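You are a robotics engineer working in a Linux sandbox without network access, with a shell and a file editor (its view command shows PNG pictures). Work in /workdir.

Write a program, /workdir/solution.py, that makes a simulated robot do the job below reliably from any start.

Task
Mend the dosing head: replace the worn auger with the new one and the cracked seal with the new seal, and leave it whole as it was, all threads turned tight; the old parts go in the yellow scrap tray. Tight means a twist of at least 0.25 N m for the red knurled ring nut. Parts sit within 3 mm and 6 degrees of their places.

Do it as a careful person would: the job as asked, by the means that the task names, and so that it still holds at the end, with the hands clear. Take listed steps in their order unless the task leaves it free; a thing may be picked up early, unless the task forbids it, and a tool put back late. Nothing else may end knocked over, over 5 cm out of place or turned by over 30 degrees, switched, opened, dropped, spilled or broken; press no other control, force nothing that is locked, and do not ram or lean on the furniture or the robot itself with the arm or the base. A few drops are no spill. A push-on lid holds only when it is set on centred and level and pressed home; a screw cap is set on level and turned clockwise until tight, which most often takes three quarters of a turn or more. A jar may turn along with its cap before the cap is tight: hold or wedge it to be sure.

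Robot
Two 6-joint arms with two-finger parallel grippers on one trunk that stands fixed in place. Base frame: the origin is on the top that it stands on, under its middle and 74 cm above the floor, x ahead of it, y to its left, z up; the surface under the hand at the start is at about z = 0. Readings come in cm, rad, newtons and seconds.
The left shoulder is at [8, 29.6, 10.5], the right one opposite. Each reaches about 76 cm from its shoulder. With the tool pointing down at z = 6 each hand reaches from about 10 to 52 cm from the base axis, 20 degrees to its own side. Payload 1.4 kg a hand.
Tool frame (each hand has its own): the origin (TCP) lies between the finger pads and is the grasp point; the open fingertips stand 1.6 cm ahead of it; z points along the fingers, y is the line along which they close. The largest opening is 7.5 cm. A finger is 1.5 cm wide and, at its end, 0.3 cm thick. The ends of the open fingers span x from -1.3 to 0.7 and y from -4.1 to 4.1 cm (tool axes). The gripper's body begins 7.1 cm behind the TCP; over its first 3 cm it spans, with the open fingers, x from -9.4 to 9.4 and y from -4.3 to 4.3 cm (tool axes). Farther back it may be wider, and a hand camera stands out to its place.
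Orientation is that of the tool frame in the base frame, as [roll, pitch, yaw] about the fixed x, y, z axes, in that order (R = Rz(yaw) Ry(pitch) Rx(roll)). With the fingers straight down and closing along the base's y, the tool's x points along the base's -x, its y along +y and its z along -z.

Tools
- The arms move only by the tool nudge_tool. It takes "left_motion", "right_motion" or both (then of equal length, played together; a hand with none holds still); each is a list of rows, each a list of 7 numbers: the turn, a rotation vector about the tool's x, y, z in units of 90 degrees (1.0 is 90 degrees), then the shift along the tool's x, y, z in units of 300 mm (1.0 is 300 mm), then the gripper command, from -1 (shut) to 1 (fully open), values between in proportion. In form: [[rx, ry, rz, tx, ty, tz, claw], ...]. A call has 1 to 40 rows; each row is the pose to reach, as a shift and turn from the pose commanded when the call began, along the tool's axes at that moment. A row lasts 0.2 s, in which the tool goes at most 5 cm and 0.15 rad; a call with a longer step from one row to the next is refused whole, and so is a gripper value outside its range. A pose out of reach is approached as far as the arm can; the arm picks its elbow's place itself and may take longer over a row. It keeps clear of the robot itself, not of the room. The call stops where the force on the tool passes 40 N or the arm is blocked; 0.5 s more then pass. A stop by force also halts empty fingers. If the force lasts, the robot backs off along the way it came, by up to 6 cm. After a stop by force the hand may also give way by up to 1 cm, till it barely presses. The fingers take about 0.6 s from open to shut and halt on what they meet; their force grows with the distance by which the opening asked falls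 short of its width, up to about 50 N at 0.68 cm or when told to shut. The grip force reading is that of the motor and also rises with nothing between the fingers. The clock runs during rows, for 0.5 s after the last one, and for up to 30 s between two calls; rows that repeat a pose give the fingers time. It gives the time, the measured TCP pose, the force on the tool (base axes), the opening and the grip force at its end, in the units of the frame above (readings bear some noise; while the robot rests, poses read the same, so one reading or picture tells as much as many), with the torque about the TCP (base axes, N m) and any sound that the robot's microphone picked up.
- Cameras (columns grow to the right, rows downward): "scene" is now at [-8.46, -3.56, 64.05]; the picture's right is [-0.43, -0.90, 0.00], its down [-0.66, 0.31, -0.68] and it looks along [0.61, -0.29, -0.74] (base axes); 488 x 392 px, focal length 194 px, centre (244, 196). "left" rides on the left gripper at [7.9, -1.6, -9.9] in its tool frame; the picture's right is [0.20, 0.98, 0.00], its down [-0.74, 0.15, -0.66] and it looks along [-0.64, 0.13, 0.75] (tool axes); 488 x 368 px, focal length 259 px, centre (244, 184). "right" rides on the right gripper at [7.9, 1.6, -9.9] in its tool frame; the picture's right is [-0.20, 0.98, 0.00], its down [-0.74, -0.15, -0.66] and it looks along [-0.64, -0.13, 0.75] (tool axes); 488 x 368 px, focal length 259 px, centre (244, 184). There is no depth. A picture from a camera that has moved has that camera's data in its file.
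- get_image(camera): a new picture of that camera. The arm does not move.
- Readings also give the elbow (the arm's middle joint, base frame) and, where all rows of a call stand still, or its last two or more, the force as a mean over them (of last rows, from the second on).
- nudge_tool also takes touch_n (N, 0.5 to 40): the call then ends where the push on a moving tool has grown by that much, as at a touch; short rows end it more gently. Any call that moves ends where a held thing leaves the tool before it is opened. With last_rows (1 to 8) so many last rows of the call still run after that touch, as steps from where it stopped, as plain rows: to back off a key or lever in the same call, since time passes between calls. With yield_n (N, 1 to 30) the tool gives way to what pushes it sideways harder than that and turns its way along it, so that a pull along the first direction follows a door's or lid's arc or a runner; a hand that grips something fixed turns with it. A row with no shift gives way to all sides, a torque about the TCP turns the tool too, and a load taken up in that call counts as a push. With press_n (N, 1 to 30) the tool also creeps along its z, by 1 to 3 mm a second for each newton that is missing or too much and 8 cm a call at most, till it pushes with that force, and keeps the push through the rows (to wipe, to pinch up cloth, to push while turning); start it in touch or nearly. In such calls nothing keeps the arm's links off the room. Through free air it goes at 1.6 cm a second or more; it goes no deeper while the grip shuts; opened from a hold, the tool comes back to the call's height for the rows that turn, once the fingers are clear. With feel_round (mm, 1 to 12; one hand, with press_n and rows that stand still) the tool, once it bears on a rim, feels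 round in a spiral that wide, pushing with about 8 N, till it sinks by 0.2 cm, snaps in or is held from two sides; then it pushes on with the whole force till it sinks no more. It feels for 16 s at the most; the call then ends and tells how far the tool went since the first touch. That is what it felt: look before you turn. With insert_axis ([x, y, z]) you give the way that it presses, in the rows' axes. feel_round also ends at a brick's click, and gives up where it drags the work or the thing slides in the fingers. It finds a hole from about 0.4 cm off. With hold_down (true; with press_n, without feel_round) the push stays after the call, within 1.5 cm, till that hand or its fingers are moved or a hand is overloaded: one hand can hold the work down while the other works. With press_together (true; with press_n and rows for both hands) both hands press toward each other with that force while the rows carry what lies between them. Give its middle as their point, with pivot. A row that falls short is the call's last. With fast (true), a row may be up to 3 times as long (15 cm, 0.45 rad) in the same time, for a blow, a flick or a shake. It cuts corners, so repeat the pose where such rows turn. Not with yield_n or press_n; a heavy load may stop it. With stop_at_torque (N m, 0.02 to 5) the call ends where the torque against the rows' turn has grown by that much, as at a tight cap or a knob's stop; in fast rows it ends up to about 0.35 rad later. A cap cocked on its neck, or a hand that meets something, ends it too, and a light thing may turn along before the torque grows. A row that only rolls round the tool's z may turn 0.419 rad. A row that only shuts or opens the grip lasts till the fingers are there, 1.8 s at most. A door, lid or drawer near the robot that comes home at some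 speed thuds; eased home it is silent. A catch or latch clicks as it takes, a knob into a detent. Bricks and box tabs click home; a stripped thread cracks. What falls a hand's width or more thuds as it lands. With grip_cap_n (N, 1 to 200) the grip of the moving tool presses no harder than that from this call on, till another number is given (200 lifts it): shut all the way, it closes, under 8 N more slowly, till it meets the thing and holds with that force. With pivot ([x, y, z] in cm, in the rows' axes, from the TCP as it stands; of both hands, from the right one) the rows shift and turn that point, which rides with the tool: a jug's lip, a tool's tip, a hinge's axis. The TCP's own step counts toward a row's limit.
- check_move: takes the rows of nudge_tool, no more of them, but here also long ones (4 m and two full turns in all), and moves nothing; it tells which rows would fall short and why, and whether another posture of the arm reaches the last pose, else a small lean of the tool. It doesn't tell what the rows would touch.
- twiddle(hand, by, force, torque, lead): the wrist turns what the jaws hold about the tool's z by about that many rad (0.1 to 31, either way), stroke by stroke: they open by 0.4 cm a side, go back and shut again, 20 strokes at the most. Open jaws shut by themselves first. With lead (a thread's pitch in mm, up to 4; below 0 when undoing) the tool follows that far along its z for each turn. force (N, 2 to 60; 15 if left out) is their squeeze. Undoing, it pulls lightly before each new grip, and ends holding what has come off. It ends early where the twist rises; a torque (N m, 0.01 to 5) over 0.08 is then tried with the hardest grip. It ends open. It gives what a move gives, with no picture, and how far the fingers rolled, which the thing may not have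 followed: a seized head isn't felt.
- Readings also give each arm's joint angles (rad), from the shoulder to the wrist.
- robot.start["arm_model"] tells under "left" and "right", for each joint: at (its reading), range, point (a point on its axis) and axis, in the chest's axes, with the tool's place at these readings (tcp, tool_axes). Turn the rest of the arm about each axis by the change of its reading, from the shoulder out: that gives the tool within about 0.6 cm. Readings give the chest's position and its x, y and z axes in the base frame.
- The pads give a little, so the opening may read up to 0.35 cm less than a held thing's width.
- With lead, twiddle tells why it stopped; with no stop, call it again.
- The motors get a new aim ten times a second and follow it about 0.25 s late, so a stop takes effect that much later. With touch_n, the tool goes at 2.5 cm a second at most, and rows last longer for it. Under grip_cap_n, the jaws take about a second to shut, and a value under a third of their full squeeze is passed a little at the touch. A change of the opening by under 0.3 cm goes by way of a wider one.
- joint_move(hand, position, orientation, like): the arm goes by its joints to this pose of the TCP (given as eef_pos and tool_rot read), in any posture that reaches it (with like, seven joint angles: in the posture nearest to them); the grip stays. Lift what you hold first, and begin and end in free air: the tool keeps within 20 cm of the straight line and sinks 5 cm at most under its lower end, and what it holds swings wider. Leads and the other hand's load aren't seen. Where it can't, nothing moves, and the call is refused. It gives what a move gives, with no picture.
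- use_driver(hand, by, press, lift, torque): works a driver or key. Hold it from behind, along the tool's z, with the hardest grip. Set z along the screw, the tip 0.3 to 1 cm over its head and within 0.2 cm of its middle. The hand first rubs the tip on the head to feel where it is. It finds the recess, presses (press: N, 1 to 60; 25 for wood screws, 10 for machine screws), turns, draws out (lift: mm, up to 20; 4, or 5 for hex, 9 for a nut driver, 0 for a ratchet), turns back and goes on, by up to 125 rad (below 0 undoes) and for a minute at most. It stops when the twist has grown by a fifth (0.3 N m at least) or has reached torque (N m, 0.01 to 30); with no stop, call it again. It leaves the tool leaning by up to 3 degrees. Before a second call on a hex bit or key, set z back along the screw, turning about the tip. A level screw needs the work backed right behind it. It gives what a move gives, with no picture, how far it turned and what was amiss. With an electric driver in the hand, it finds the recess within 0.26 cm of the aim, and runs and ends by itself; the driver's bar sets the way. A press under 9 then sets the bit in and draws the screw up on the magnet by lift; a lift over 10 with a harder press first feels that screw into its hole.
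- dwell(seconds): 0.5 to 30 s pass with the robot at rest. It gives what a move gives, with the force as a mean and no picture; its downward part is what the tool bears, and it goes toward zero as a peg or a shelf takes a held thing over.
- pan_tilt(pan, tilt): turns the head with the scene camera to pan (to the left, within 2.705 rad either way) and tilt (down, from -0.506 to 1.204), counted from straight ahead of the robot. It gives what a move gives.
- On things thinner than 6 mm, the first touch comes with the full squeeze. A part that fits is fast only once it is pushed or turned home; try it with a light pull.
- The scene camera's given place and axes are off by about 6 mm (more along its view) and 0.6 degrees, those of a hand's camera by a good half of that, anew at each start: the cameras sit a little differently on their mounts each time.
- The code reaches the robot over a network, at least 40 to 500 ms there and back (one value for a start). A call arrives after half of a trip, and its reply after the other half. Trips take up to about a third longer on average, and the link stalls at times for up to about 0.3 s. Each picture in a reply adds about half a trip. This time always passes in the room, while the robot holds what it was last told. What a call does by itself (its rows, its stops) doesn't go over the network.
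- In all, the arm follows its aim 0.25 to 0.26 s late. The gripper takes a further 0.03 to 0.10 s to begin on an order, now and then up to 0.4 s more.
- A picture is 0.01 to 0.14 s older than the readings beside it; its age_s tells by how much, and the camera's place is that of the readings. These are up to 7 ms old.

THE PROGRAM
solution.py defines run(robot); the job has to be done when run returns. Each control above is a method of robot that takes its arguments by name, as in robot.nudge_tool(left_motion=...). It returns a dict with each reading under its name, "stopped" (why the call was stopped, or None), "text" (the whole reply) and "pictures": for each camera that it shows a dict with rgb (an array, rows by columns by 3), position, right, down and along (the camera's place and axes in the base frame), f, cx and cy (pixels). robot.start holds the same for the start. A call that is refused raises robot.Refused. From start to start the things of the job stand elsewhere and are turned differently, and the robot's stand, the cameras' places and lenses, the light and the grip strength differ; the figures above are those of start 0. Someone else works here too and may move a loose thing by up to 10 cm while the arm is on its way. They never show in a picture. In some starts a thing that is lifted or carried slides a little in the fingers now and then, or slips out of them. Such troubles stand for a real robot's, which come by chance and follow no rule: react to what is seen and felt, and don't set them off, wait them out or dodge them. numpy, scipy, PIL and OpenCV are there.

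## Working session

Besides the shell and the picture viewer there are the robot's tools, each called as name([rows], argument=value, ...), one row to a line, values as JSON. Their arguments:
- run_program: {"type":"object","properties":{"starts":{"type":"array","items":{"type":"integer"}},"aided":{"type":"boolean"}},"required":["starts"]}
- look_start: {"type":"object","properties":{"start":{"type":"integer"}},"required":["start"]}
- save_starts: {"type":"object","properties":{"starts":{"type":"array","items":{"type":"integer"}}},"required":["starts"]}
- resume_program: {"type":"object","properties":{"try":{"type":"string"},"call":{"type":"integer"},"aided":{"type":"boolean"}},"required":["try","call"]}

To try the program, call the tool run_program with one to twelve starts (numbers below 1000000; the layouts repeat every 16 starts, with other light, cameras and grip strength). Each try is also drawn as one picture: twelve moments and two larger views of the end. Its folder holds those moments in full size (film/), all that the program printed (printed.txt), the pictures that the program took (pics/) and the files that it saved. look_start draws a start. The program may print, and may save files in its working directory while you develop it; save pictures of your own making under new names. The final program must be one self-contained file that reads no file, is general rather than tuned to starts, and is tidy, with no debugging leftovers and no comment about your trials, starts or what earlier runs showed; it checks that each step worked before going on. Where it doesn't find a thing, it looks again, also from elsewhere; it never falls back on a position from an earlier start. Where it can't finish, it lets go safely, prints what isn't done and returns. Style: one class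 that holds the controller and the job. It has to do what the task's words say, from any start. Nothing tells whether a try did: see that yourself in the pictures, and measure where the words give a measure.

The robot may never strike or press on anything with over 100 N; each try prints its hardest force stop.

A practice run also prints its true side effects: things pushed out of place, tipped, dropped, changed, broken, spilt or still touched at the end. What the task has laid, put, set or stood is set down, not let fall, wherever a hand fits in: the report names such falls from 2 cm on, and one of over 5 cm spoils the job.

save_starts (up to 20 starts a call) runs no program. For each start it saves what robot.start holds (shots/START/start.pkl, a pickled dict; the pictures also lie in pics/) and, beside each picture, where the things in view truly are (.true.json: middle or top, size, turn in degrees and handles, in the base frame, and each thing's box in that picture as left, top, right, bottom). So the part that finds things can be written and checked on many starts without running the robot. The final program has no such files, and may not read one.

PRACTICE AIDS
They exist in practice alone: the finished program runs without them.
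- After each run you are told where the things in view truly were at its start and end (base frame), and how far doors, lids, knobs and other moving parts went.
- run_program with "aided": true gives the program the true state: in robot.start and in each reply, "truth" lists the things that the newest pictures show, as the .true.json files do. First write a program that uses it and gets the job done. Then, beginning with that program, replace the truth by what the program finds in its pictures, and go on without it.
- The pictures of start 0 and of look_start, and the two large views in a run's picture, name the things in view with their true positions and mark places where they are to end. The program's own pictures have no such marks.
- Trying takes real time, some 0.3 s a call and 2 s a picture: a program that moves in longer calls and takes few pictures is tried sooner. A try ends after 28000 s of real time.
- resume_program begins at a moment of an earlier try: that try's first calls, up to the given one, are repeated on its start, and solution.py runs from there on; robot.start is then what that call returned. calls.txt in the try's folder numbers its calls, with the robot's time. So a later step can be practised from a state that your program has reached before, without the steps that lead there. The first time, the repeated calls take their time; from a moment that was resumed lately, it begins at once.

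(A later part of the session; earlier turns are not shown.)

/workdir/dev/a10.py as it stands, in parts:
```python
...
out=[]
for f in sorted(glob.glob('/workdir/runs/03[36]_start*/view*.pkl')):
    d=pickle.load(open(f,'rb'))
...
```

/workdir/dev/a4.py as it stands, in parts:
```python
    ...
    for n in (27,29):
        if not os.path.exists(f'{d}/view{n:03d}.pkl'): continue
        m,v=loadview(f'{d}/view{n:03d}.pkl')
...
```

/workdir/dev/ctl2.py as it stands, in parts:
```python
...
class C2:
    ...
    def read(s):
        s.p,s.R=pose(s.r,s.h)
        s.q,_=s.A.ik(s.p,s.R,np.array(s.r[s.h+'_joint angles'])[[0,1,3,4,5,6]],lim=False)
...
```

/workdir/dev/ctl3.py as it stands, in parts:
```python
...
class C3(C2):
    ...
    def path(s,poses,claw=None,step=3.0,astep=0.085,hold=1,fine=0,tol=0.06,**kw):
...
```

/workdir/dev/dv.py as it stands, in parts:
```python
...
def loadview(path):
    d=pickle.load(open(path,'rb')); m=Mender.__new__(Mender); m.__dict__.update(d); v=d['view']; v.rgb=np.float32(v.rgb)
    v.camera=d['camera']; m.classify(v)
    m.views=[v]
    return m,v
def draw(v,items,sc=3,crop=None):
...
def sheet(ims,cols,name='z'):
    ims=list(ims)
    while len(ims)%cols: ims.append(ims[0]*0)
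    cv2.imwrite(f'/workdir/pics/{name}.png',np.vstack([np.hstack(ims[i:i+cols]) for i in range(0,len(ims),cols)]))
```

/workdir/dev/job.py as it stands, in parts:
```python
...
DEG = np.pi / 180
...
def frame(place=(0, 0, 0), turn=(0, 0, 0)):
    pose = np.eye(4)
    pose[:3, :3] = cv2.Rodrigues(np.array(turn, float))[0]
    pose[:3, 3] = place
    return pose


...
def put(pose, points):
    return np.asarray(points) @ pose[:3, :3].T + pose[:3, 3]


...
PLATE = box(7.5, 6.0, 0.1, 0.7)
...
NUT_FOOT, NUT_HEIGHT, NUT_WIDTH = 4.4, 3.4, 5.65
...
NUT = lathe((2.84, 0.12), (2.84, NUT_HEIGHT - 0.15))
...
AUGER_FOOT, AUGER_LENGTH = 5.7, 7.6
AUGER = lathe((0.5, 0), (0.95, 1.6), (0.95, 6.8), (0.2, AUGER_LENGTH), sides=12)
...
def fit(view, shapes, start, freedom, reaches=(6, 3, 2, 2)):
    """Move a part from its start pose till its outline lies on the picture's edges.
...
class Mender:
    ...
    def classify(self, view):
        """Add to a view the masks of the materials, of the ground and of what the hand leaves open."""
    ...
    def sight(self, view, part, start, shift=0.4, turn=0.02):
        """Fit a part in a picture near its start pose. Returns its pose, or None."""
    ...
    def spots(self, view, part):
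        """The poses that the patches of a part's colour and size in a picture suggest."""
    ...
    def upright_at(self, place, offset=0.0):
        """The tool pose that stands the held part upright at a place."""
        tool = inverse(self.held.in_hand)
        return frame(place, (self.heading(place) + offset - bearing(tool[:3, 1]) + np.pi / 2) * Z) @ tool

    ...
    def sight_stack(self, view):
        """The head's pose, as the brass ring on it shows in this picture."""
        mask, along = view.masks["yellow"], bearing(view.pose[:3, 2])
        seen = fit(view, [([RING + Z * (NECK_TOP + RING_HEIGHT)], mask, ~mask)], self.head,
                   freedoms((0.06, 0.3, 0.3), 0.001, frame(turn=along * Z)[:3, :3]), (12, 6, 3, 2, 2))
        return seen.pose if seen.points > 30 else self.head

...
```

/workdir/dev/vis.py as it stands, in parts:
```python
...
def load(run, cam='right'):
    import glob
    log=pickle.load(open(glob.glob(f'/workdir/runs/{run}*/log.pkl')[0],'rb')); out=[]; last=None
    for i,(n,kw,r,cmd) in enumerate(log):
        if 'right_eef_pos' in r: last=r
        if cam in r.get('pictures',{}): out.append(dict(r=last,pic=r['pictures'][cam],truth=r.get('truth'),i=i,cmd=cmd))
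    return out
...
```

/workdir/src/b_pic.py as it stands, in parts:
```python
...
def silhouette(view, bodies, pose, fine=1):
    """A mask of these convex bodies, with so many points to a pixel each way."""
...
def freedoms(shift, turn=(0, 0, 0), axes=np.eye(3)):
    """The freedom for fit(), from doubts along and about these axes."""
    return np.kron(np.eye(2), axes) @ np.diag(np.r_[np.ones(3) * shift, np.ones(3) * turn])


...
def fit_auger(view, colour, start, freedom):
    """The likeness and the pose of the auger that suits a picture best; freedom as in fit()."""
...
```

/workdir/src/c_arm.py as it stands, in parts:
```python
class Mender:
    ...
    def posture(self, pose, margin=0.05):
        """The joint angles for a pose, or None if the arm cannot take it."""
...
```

View /workdir/pics/z.png

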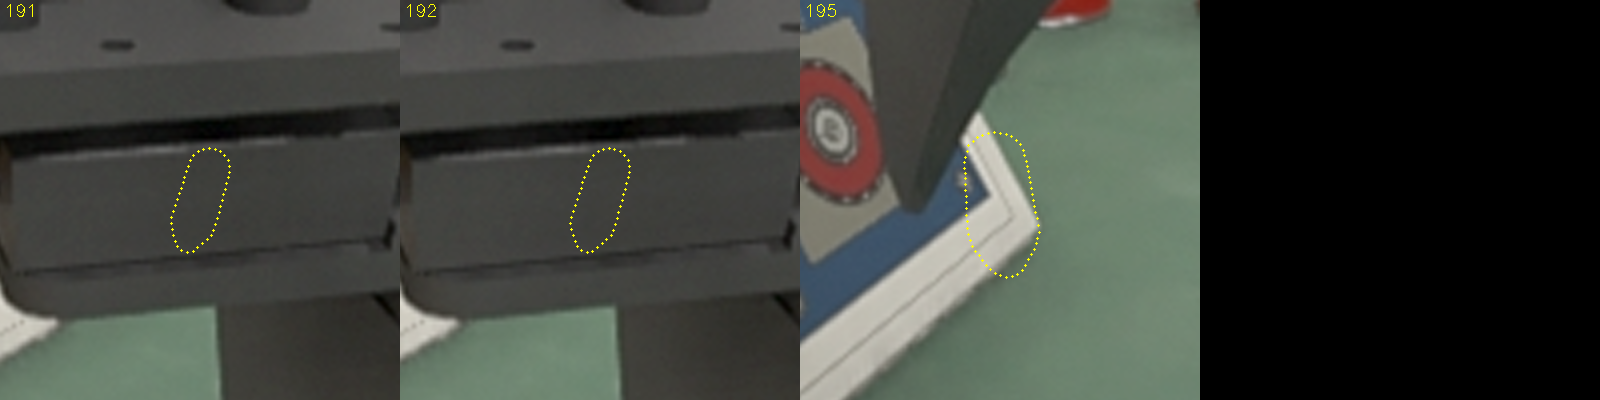

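```bash
cd /workdir/runs; grep -E '^(30[5-9]|31[0-6]) ' 036_start49/moves.txt | cut -c1-200; awk '$1>=301 && $1<=320' 036_start49/dev.txt | cut -c1-150; for s in 40 41; do grep -E 'roll|fine|T red' 036_start$s/dev.txt | cut -c1-100;  grep -E 'gap 5\.[5-8]' 036_start$s/moves.txt | awk '{printf "%s:%s ",$1,$NF}' ; echo; done; for s in 41 42 49; do echo $s; grep -E 'bear' 036_start$s/dev.txt | awk '{printf "%s ",$1}'; echo; done
```

```text
306 nudge_tool 560s [33.28, -19.42, 13.62] [3.122, 0.6, -2.798] F [1.0, -0.6, 0.8] T [0.03, 0.05, 0.02] gap 5.06 0.0 
307 nudge_tool 561s [33.3, -19.43, 13.62] [3.124, 0.6, -2.798] F [1.92, -0.01, 1.45] T [0.04, 0.08, 0.04] gap 2.67 51.9 
308 nudge_tool 563s [33.17, -19.49, 15.14] [3.124, 0.588, -2.798] F [-0.4, -0.9, -5.0] T [0.03, -0.12, 0.03] gap 2.67 52.2 
309 nudge_tool 566s [32.87, -19.54, 23.1] [3.13, 0.566, -2.793] F [-1.5, -0.6, -4.6] T [0.04, -0.04, 0.04] gap 2.67 51.8 
311 nudge_tool 568s [33.52, -19.53, 22.65] [3.126, 0.597, -2.791] F [1.73, 1.05, -0.58] T [-0.02, 0.04, -0.01] gap 2.67 51.8 
312 nudge_tool 570s [33.43, -19.44, 20.15] [3.131, 0.6, -2.787] F [2.6, 0.1, -0.4] T [-0.02, 0.02, 0.03] gap 2.67 52.2 
314 nudge_tool 575s [33.31, -19.3, 13.96] [3.122, 0.613, -2.798] F [0.1, -1.1, 3.9] T [-0.17, 0.19, 0.02] gap 2.67 51.6 
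315 nudge_tool 577s [33.33, -19.48, 20.13] [3.119, 0.597, -2.801] F [-1.7, -0.1, -4.8] T [0.0, -0.04, -0.04] gap 2.67 51.9 
316 nudge_tool 584s [25.86, -46.97, 10.56] [3.094, 0.578, 2.383] F [1.1, -1.94, -0.96] T [0.02, 0.01, 0.08] gap 2.67 51.6 
307 561s grip <31.72 -20.25 12.88|z 0.47 0.18 -0.86|x@-159> F [ 1.92 -0.01  1.45] T [0.04, 0.08, 0.04] gap 2.67
310 566s hold True <4.20 -0.00 7.10|z -0.51 0.00 -0.86|x@-111> -> <4.18 -0.03 7.10|z -0.51 0.00 -0.86|x@-111>
313 570s     T dosing tube [33.7, -20.1, 16.9] -45.0 0
320 590s touch 3 [ 0.61 -0.12  0.32] F [-2.   2.3  8.6] T [0.11, 0.21, 0.01]
320 590s let go <25.12 -46.58 6.16|z 0.40 -0.35 -0.85|x@138> F [-2.   2.3  8.6] T [0.11, 0.21, 0.01] gap 2.64
322 562s roll 1.05 of 3.70 z 8.03 T [-0.05, -0.44, -0.32] 5.8 stopped in row 4 (right hand): the tor
323 562s     T red knurled ring nut [33.6, -20.2, 6.1] 94.0 0
328 569s fine 0.001 [0.34, 0.04, 0.11]
329 570s fine 0.002 [0.27, 0.0, 0.11]
330 571s fine 0.002 [0.27, -0.06, 0.26]
331 572s fine 0.003 [0.38, -0.05, 0.43]
332 573s fine 0.011 [0.45, 0.06, 0.47]
333 574s fine 0.017 [0.43, 0.0, 0.5]
334 575s fine 0.019 [0.36, -0.03, 0.54]
335 576s fine 0.013 [0.4, 0.0, 0.58]
25:28.6 26:28.0 27:27.2 31:28.8 32:27.6 33:26.4 37:27.7 38:26.8 39:26.9 43:28.3 44:27.4 45:26.9 49:29.0 50:29.2 51:29.0 55:28.6 56:28.7 57:28.1 95:0.1 96:0.0 98:0.1 100:0.0 101:0.1 113:0.1 114:0.0 116:0.1 118:0.1 131:0.1 132:0.1 134:0.0 136:0.1 137:0.1 138:0.0 139:0.0 140:0.1 141:0.1 161:0.3 162:0.1 164:0.0 166:0.1 167:0.2 168:0.1 169:0.0 170:0.1 171:0.0 291:10.4 292:10.6 293:9.8 297:10.3 298:8.2 299:7.8 303:10.6 304:8.9 305:8.7 309:9.8 310:10.6 311:10.3 315:10.4 316:9.2 317:8.8 321:13.7 322:one 327:49.5 328:49.8 329:49.9 330:49.6 331:50.0 332:50.3 333:49.4 334:49.6 335:50.2 336:50.0 
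493 852s roll 0.94 of 3.70 z 7.96 T [0.14, -0.43, -0.24] 5.75 stopped in row 4 (right hand): the tor
494 852s     T red knurled ring nut [33.6, -20.2, 6.1] 27.0 0
499 858s fine 0.002 [0.2, -0.04, 0.12]
500 859s fine 0.002 [0.28, 0.02, 0.12]
501 860s fine 0.001 [-0.06, -0.06, 0.27]
502 861s fine 0.002 [-0.08, -0.11, 0.43]
503 862s fine 0.003 [0.0, -0.13, 0.55]
504 863s fine 0.004 [0.12, -0.02, 0.7]
25:25.9 26:25.8 27:31.9 31:25.7 32:26.0 33:25.7 37:25.3 38:31.3 39:30.9 43:25.6 44:31.4 45:30.8 49:25.7 50:31.6 51:32.0 55:26.8 56:31.5 57:30.5 83:26.6 84:25.8 85:25.9 89:26.5 128:0.1 129:0.1 131:0.1 133:0.0 145:0.0 146:0.0 148:0.0 150:0.2 163:0.0 164:0.0 166:0.0 168:0.1 169:0.1 170:0.0 171:0.1 172:0.1 173:0.1 174:0.0 175:0.1 186:0.1 187:0.0 189:0.0 191:0.0 192:0.0 193:0.0 194:0.1 195:0.0 196:0.1 197:0.1 215:0.0 216:0.1 218:0.1 220:0.0 221:0.0 222:0.1 223:0.0 224:0.0 225:0.0 462:11.2 463:11.4 464:9.9 468:11.1 469:9.8 470:9.8 474:11.1 475:7.8 476:6.7 480:10.6 481:9.8 482:9.6 486:7.6 487:6.2 488:5.9 492:11.9 493:one 498:54.2 499:53.6 500:53.6 501:54.0 502:53.6 503:54.5 504:53.5 505:54.0 
41
208 209 236 237 290 291 292 293 294 295 296 297 298 305 306 307 308 309 310 311 316 317 318 319 320 321 322 323 333 334 335 336 337 338 339 340 341 347 348 349 350 351 352 353 359 360 361 362 363 364 365 
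42
149 154 155 156 184 185 186 187 261 262 263 264 265 266 267 
49
152 153 154 181 182 229 230 231 232 233 234 235 242 243 244 245 246 247 248 254 255 256 257 258 259 260 261 270 271 272 273 274 
```

```bash
cd /workdir/runs; f(){ awk -v a=$2 -v b=$3 '$1>=a && $1<=b' 036_start$1/dev.txt | grep -E 'bear|T new aug|sight_stack|hold' | sed -E 's/ [0-9]+s//; s/bear \[[^]]*\] ->//; s/ F .*//' | paste -sd'|' | sed 's/  */ /g'; }; f 41 278 372; echo; f 49 219 282; echo; f 42 250 272
```

```text
281 hold True <3.99 0.00 3.09|z -0.87 -0.00 -0.50|x@-180> -> <4.10 -0.02 3.21|z -0.87 -0.00 -0.50|x@-180>|284 sight_stack -> <34.28 -20.26 0.09|z 0.00 0.00 1.00|x@-44>|288 T new auger [33.2, -20.3, 11.5] 82.0 1|290 [ 0.15 -0.26 7.22] off 27|291 [ 0.1 -0.3 7.2] off 26|292 [ 0.16 -0.11 7.19] off 20|293 [ 0.09 -0.19 7.24] off 13|294 [ 0.16 -0.02 7.06] off 6|295 [ 0.2 -0.01 7.01] off 6|296 [ 0.29 -0.1 7.06] off 33|297 [ 0.29 -0.09 7.06] off 40|298 [0.23 0.06 7.08] off 47|303 T new auger [33.2, -20.4, 11.8] 82.0 1|305 [-0.14 -0.43 7.18] off 26|306 [ 0.13 -0.35 7.23] off 20|307 [-0.08 -0.44 7.23] off 13|308 [ 0.09 -0.36 7.23] off 6|309 [ 0.31 -0.5 7.23] off 34|310 [ 0.13 -0.53 7.21] off 41|311 [ 0.07 -0.33 7.23] off 48|314 T new auger [33.8, -20.2, 11.5] 82.0 0|316 [0.15 0.04 7.13] off 27|317 [0.21 0.03 7.08] off 27|318 [0.27 0.06 7.06] off 20|319 [0.26 0.05 7.06] off 13|320 [0.25 0.01 7.02] off 6|321 [ 0.28 -0.06 7.07] off 33|322 [ 0.28 -0.05 7.1 ] off 40|323 [0.23 0.09 7.09] off 48|327 sight_stack -> <34.20 -20.08 0.12|z 0.00 -0.00 1.00|x@-44>|331 T new auger [33.5, -19.9, 11.5] 38.0 1|333 [-0.15 -0.09 7.3 ] off -18|334 [-0.25 -0.56 7.27] off -18|335 [0.12 0.04 7.16] off -25|336 [0.14 0. 7.18] off -25|337 [0.16 0.07 7.15] off -32|338 [0.16 0.1 7.16] off -40|339 [ 0.09 -0.09 7.12] off -11|340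 [ 0.08 -0.11 7.12] off -4|341 [ 0.08 -0.08 7.18] off 3|345 T new auger [33.1, -20.1, 11.6] 38.0 1|347 [-0.25 -0.13 7.29] off -18|348 [-0.03 0.05 7.29] off -25|349 [-0.2 0.03 7.34] off -32|350 [-0.36 0.18 7.33] off -40|351 [-0.39 -0.4 7.26] off -12|352 [-0.22 0.02 7.25] off -5|353 [-0.43 -0.06 7.32] off 2|357 T new auger [33.7, -20.1, 11.6] 38.0 1|359 [0.18 0.03 7.03] off -18|360 [0.2 0.06 7.07] off -18|361 [0.21 0.05 7.11] off -25|362 [0.18 0.08 7.14] off -32|363 [0.19 0.1 7.17] off -39|364 [ 0.21 -0.07 6.84] off -11|365 [0.17 0.04 5.72] off -12|369 T new auger [33.6, -20.2, 9.5] 44.0 0

221 hold True <3.84 0.00 3.06|z -0.86 0.00 -0.51|x@-180> -> <4.03 0.13 3.21|z -0.86 -0.03 -0.51|x@-180>|224 sight_stack -> <31.81 -20.21 0.10|z 0.00 0.00 1.00|x@-45>|227 T new auger [33.6, -20.2, 11.7] -172.0 2|229 [-0.01 0.14 7.25] off 24|230 [-0.05 0.11 7.22] off 17|231 [-0.1 0.12 7.2 ] off 10|232 [-0.02 0.13 7.25] off 3|233 [-0. -0.03 7.17] off 30|234 [ 0. -0.07 7.15] off 37|235 [-0.06 0.07 7.13] off 45|240 T new auger [33.4, -20.3, 11.7] -172.0 2|242 [-0.42 -0.17 7.41] off 24|243 [-0.45 -0.17 7.38] off 17|244 [-0.2 -0.13 7.35] off 10|245 [-0.12 -0.17 7.38] off 4|246 [ 0.1 -0.55 7.33] off 31|247 [-0.02 -0.48 7.33] off 38|248 [-0.12 -0.26 7.34] off 45|252 T new auger [33.8, -19.9, 11.5] -172.0 2|254 [0.24 0.35 7.39] off 24|255 [-0.06 0.16 7.22] off 17|256 [-0.01 0.13 7.24] off 17|257 [-0.08 0.18 7.17] off 10|258 [0.02 0.17 7.21] off 4|259 [-0.02 0.03 7.18] off 30|260 [-0. -0. 7.16] off 38|261 [-0.05 0.16 7.16] off 45|265 sight_stack -> <31.82 -20.37 0.11|z 0.00 -0.00 1.00|x@-45>|268 T new auger [33.6, -20.3, 11.5] 143.0 2|270 [-0.19 0. 7.38] off -21|271 [-0.25 -0.03 7.35] off -21|272 [-0.04 0.22 7.05] off -28|273 [0.05 0.28 6.76] off -28|274 [0.09 0.08 5.73] off -27|278 T new auger [33.6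, -20.2, 9.5] 137.0 0

253 hold True <3.97 0.00 3.15|z -0.86 0.00 -0.51|x@-180> -> <3.85 -0.05 3.12|z -0.86 0.00 -0.51|x@-180>|256 sight_stack -> <33.37 -20.34 0.08|z 0.00 0.00 1.00|x@-45>|259 T new auger [33.8, -20.2, 11.3] 145.0 3|261 [-0.22 -0.16 7.41] off 26|262 [-0.22 -0.19 7.38] off 25|263 [-0.23 -0.18 7. ] off 19|264 [-0.23 -0.19 6.86] off 19|265 [-0.23 -0.21 6.66] off 19|266 [-0.2 -0.28 6.19] off 19|267 [-0.28 -0.33 5.93] off 20|271 T new auger [33.6, -20.1, 9.5] 135.0 0
```

```bash
cd /workdir/dev; cat > q.py <<'E'
from dv import *
import glob,re
def saved(d,k):
    m=re.search(r'^(\d+) \d+s SAVED %d$'%k,open(d+'/dev.txt').read(),re.M); return m and int(m.group(1))
ims=[]
for d in sorted(glob.glob('/workdir/runs/03[36]_start*')):
    n=saved(d,8)
    if n:
        m,v=loadview(f'{d}/view{n:03d}.pkl'); h=m.sight_stack(v); out=[]
        for dz in (0,-1.6,1.6):
            st=h@frame(Z*(AUGER_FOOT+dz))
            sc,p=fit_auger(v,'steel',st,freedoms((0.1,0.1,0.5))[:,:3]); out.append('%.2f %s'%(sc,(p-st)[:3,3]))
            if dz==0: ims.append(draw(v,[([AUGER],p,(0,255,255))],3,(put(p,Z*3.8),50)))
        print(d[14:],*out,sep=' | ')
for d in sorted(glob.glob('/workdir/runs/03[36]_start*')):
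    out=[]
    for n in [x for x in (3,5,7,9,11,13,15,saved(d,10)) if x]:
        f=f'{d}/view{n:03d}.pkl'
        if not os.path.exists(f): continue
        m,v=loadview(f)
        if n<16:
            s=pickle.load(open(d+'/state_1.pkl','rb')); m.head=s['head']; v=[x for x in s['views'] if x.n==n][0]
        pl=fit(v,[([PLATE],v.masks['plate'],v.masks['table'])],m.head,freedoms(0.3,0.006),(6,3,2,2))
        mask=v.masks['reddish']&v.open
        s=fit(v,[([NUT+Z*NUT_FOOT],mask,~mask&v.open)],pl.pose,freedoms((0.02,0.02,0.6),0.002),(12,6,3,2,2))
        out.append('%.2f(%d,%d)'%((s.pose-pl.pose)[2,3],pl.points,s.points))
    print(d[14:],*out)
sheet(ims,4)
E
python q.py
```

```text
033_start34 | 0.30 [ 0.04 -0.03  0.43] | 0.29 [ 0.12 -0.01  1.8 ] | 0.29 [ 0.   -0.04 -0.16]
033_start35 | 0.43 [ 0.09 -0.07  0.63] | 0.43 [ 0.17 -0.05  1.97] | 0.42 [ 0.02 -0.08 -0.56]
033_start37 | 0.32 [ 0.04 -0.04  0.68] | 0.31 [ 0.13 -0.02  1.84] | 0.32 [ 0.01 -0.05 -0.08]
033_start39 | 0.29 [0.04 0.02 0.58] | 0.29 [0.11 0.03 1.79] | 0.29 [-0.    0.01 -0.11]
036_start40 | 0.30 [ 0.05 -0.04  0.45] | 0.30 [ 0.12 -0.02  1.81] | 0.30 [ 0.   -0.04 -0.16]
036_start41 | 0.42 [ 0.07 -0.02  0.62] | 0.42 [ 0.14 -0.01  1.92] | 0.42 [-0.01 -0.03 -0.71]
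036_start42 | 0.30 [0.03 0.01 0.31] | 0.30 [0.12 0.03 1.72] | 0.30 [-0.   -0.01 -0.17]
036_start49 | 0.32 [ 0.06 -0.03  0.41] | 0.32 [ 0.16 -0.01  1.77] | 0.31 [ 0.02 -0.04 -0.3 ]Traceback (most recent call last):
  File "/workdir/dev/q.py", line 24, in <module>
    mask=v.masks['reddish']&v.open
         ~~~~~~~^^^^^^^^^^^
KeyError: 'reddish'
```

View /workdir/pics/z.png

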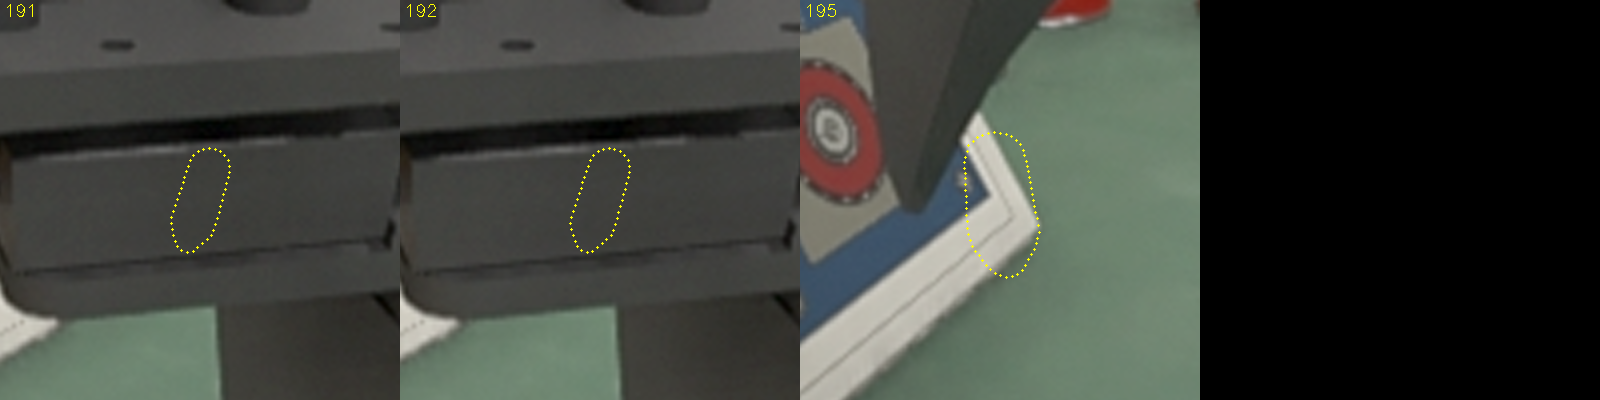

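```bash
cd /workdir/dev; python - <<'E'
s=open('q.py').read()
a=s.index("for d in sorted"); b=s.index("for d in sorted",a+10)
s=s[:a]+s[b:]
s=s.replace("if x.n==n][0]","if x.n==n][0]; m.classify(v)").replace("sheet(ims,4)","")
open('q.py','w').write(s)
E
python q.py; cat > q2.py <<'E'
from dv import *
for st in ('036_start40','shots0'):
    m,v=loadview('/workdir/runs/036_start40/view229.pkl'); m.held=m.auger
    for hole in (np.array([33.6,-20.2,7.3]),np.array([40.7,-27.2,7.3]),np.array([43.7,-27.2,7.3]),np.array([30.6,-20.2,7.3])):
        print(hole,[ ''.join('x' if m.posture(m.upright_at(hole+Z*up,o*DEG)) is not None else '-' for up in (-1.6,0,3)) for o in range(-60,61,15)])
    break
E
python q2.py
```

```text
033_start33 -0.08(192,58) -0.05(167,47) -0.05(112,60) 0.02(200,62) -0.05(185,64) -0.13(158,55) -0.36(170,40)
033_start34 -0.07(177,45) -0.03(167,52) 0.03(121,43) 0.03(176,52) -0.03(198,60) -0.03(147,50) -0.47(160,47)
033_start35 -0.09(166,41) -0.07(146,42) -0.05(133,59) 0.05(176,60) -0.07(169,51) 0.00(152,49) -0.02(162,44)
033_start37 -0.02(151,43) -0.03(159,54) 0.05(122,49) 0.06(183,57) -0.14(205,55) -0.00(157,53) 0.01(159,42)
033_start38 -0.02(165,44) -0.05(160,49) 0.00(109,44) 0.06(189,52) -0.02(165,60) -0.00(160,50) -0.36(168,31)
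033_start39 -0.08(165,49) -0.07(154,52) -0.08(136,57) -0.01(188,59) -0.13(187,59) -0.03(158,54) -0.42(158,42)
036_start40 -0.07(156,53) -0.15(165,49) -0.01(136,65) 0.02(174,58) -0.01(223,67) -0.03(149,50) -0.51(152,40) -0.03(162,58)
036_start41 -1.19(178,53) -0.09(164,49) 0.02(118,59) 0.01(191,61) -0.01(146,58) -0.02(159,52) -0.45(169,41) -0.05(174,54)
036_start42 -0.03(163,52) -0.11(174,40) 0.03(115,37) 0.04(191,61) -0.01(172,62) -0.01(154,50) -0.43(163,40)
036_start49 -0.06(166,39) 0.03(151,43) -0.07(122,62) 0.07(189,60) -0.15(190,52) 0.05(153,52) 0.00(159,38)
[ 33.6 -20.2   7.3] ['xxx', 'xxx', 'xxx', 'xxx', 'xxx', 'xxx', 'xxx', 'xxx', 'xxx']
[ 40.7 -27.2   7.3] ['xxx', 'xxx', 'xxx', 'xxx', 'xxx', 'xxx', 'xxx', 'xxx', 'xxx']
[ 43.7 -27.2   7.3] ['xxx', 'xxx', 'xxx', 'xxx', 'xxx', 'xxx', 'xxx', 'xxx', 'xxx']
[ 30.6 -20.2   7.3] ['xxx', 'xxx', 'xxx', 'xxx', 'xxx', 'xxx', 'xxx', 'xxx', 'xxx']
```

```bash
cd /workdir/runs; grep -l "left the tool" */moves.txt; grep -B2 -A3 "left the tool" 0*_start26/moves.txt | cut -c1-260 | head -14; grep -h -o -E "(sound|heard)[^ ]*:.{0,80}" */moves.txt | sort | uniq -c | sort -rn | head
```

```text
024_start0/moves.txt
028_start26/moves.txt
029_start26/moves.txt
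033_start34/moves.txt
033_start38/moves.txt
028_start26/moves.txt-82 nudge_tool 185s [33.38, -19.95, 8.18] [-3.14, 0.023, -2.861] F [-0.1, -0.84, 2.67] T [0.01, -0.03, -0.03] gap 3.97 53.2 
028_start26/moves.txt-83 nudge_tool 187s [33.23, -20.06, 10.95] [-3.14, 0.005, -2.861] F [-0.9, 0.4, -2.2] T [-0.03, -0.02, 0.0] gap 3.97 53.7 
028_start26/moves.txt:85 nudge_tool 193s [24.75, -45.36, 4.78] [-3.122, -0.005, 2.405] F [0.31, -0.1, 1.13] T [0.02, -0.01, 0.0] gap 0.0 38.9 stopped in row 19 (right hand): the held thing left the tool; the commanded pose is now the measured one
--
029_start26/moves.txt-82 nudge_tool 177s [33.5, -20.02, 7.79] [-3.135, 0.007, -2.862] F [0.46, -0.38, 2.86] T [0.13, 0.0, 0.01] gap 4.04 54.5 
029_start26/moves.txt-83 nudge_tool 179s [33.43, -20.16, 10.55] [-3.128, -0.007, -2.866] F [-0.3, -0.5, -1.3] T [0.05, 0.0, 0.02] gap 4.04 53.5 
029_start26/moves.txt:85 nudge_tool 183s [30.3, -38.21, 10.52] [-3.122, -0.007, 2.758] F [-2.2, 1.9, -0.4] T [-0.11, 0.06, 0.08] gap 0.0 37.6 stopped in row 10 (right hand): the held thing left the tool; the commanded pose is now the measured one
029_start26/moves.txt-86 nudge_tool 184s [30.59, -37.9, 10.52] [-3.123, -0.007, 2.771] F [-2.57, 0.72, -1.06] T [-0.02, 0.01, 0.0] gap 1.42 0.1 
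029_start26/moves.txt-87 nudge_tool 186s [30.96, -37.92, 13.84] [-3.122, 0.005, 2.775] F [-2.2, 0.0, -1.4] T [0.0, 0.0, -0.02] gap 1.42 0.0 
029_start26/moves.txt-88 nudge_tool 188s [30.95, -37.9, 13.99] [-3.122, 0.005, 2.777] F [-1.98, 0.28, -1.73] T [-0.01, -0.06, 0.0] gap 5.63 0.0 
```

```bash
cd /workdir/dev; cat > q.py <<'E'
from dv import *
import glob,re
def saved(d,k):
    m=re.search(r'^(\d+) \d+s SAVED %d$'%k,open(d+'/dev.txt').read(),re.M); return m and int(m.group(1))
ims=[]
for d in sorted(glob.glob('/workdir/runs/03[36]_start*')):
    out=[]
    for k,name in ((3,'worn'),(5,'cracked')):
        n=saved(d,k)
        if not n: continue
        m,v=loadview(f'{d}/view{n:03d}.pkl'); p=getattr(m,name)
        if name=='worn': p.marks=p.hull=AUGER
        v.ground|=v.masks['yellow']&~v.masks[p.colour]
        patch=silhouette(v,[p.marks],p.pose)
        r=(cv2.dilate(patch,np.ones((21,21)))>cv2.dilate(patch,np.ones((11,11))))&v.open
        s=m.sight(v,p,p.pose); sp=m.spots(v,p)
        out.append('in %.2f yel %.2f tab %.2f own %.2f %s %d'%(v.masks[p.colour][(patch>0)&v.open].mean(),v.masks['yellow'][r].mean(),v.masks['table'][r].mean(),v.masks[p.colour][r].mean(),None if s is None else (put(s,p.marks.mean(0))-put(p.pose,p.marks.mean(0))),len(sp)))
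        if d[-2:] in('33','35','40','49'): ims.append(draw(v,[([p.marks],p.pose,(255,255,0))],2,(put(p.pose,p.marks.mean(0)),90)))
    print(d[14:],*out,sep=' | ')
sheet(ims,4)
E
python q.py
```

```text
033_start33 | in 0.35 yel 0.71 tab 0.04 own 0.38 [-1.17  0.03 -2.01] 1 | in 0.59 yel 0.92 tab 0.00 own 0.17 [ 0.35 -0.58  0.06] 1
033_start34 | in 0.58 yel 0.98 tab 0.00 own 0.23 [-0.19 -0.73 -2.12] 1 | in 0.66 yel 0.97 tab 0.00 own 0.12 [ 0.46 -0.3  -0.16] 2
033_start35 | in 0.58 yel 0.98 tab 0.00 own 0.21 [-0.1  -0.47 -2.51] 1 | in 0.73 yel 1.00 tab 0.00 own 0.00 [ 0.24  0.01 -0.43] 1
033_start37 | in 0.41 yel 0.86 tab 0.00 own 0.41 [-0.93 -0.13 -2.39] 1 | in 0.76 yel 1.00 tab 0.00 own 0.00 [ 0.1   0.08 -0.2 ] 1
033_start38
033_start39 | in 0.61 yel 1.00 tab 0.00 own 0.11 [-0.39 -0.03 -2.3 ] 1 | in 0.76 yel 1.00 tab 0.00 own 0.00 [ 0.13  0.01 -0.19] 1
036_start40 | in 0.55 yel 0.94 tab 0.00 own 0.12 [-0.02 -0.29 -2.32] 1 | in 0.74 yel 1.00 tab 0.00 own 0.00 [ 0.38  0.12 -0.55] 1
036_start41 | in 0.61 yel 0.98 tab 0.00 own 0.20 [-0.33 -0.84 -2.55] 1 | in 0.75 yel 1.00 tab 0.00 own 0.00 [ 0.16 -0.03 -0.27] 1
036_start42 | in 0.59 yel 0.96 tab 0.00 own 0.21 [-0.38 -0.68 -2.22] 1 | in 0.74 yel 1.00 tab 0.00 own 0.00 [ 0.07 -0.09  0.  ] 1
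036_start49 | in 0.56 yel 0.90 tab 0.03 own 0.18 [-0.97 -0.49 -2.  ] 1 | in 0.71 yel 1.00 tab 0.00 own 0.02 [ 0.06 -0.21  0.22] 2
```

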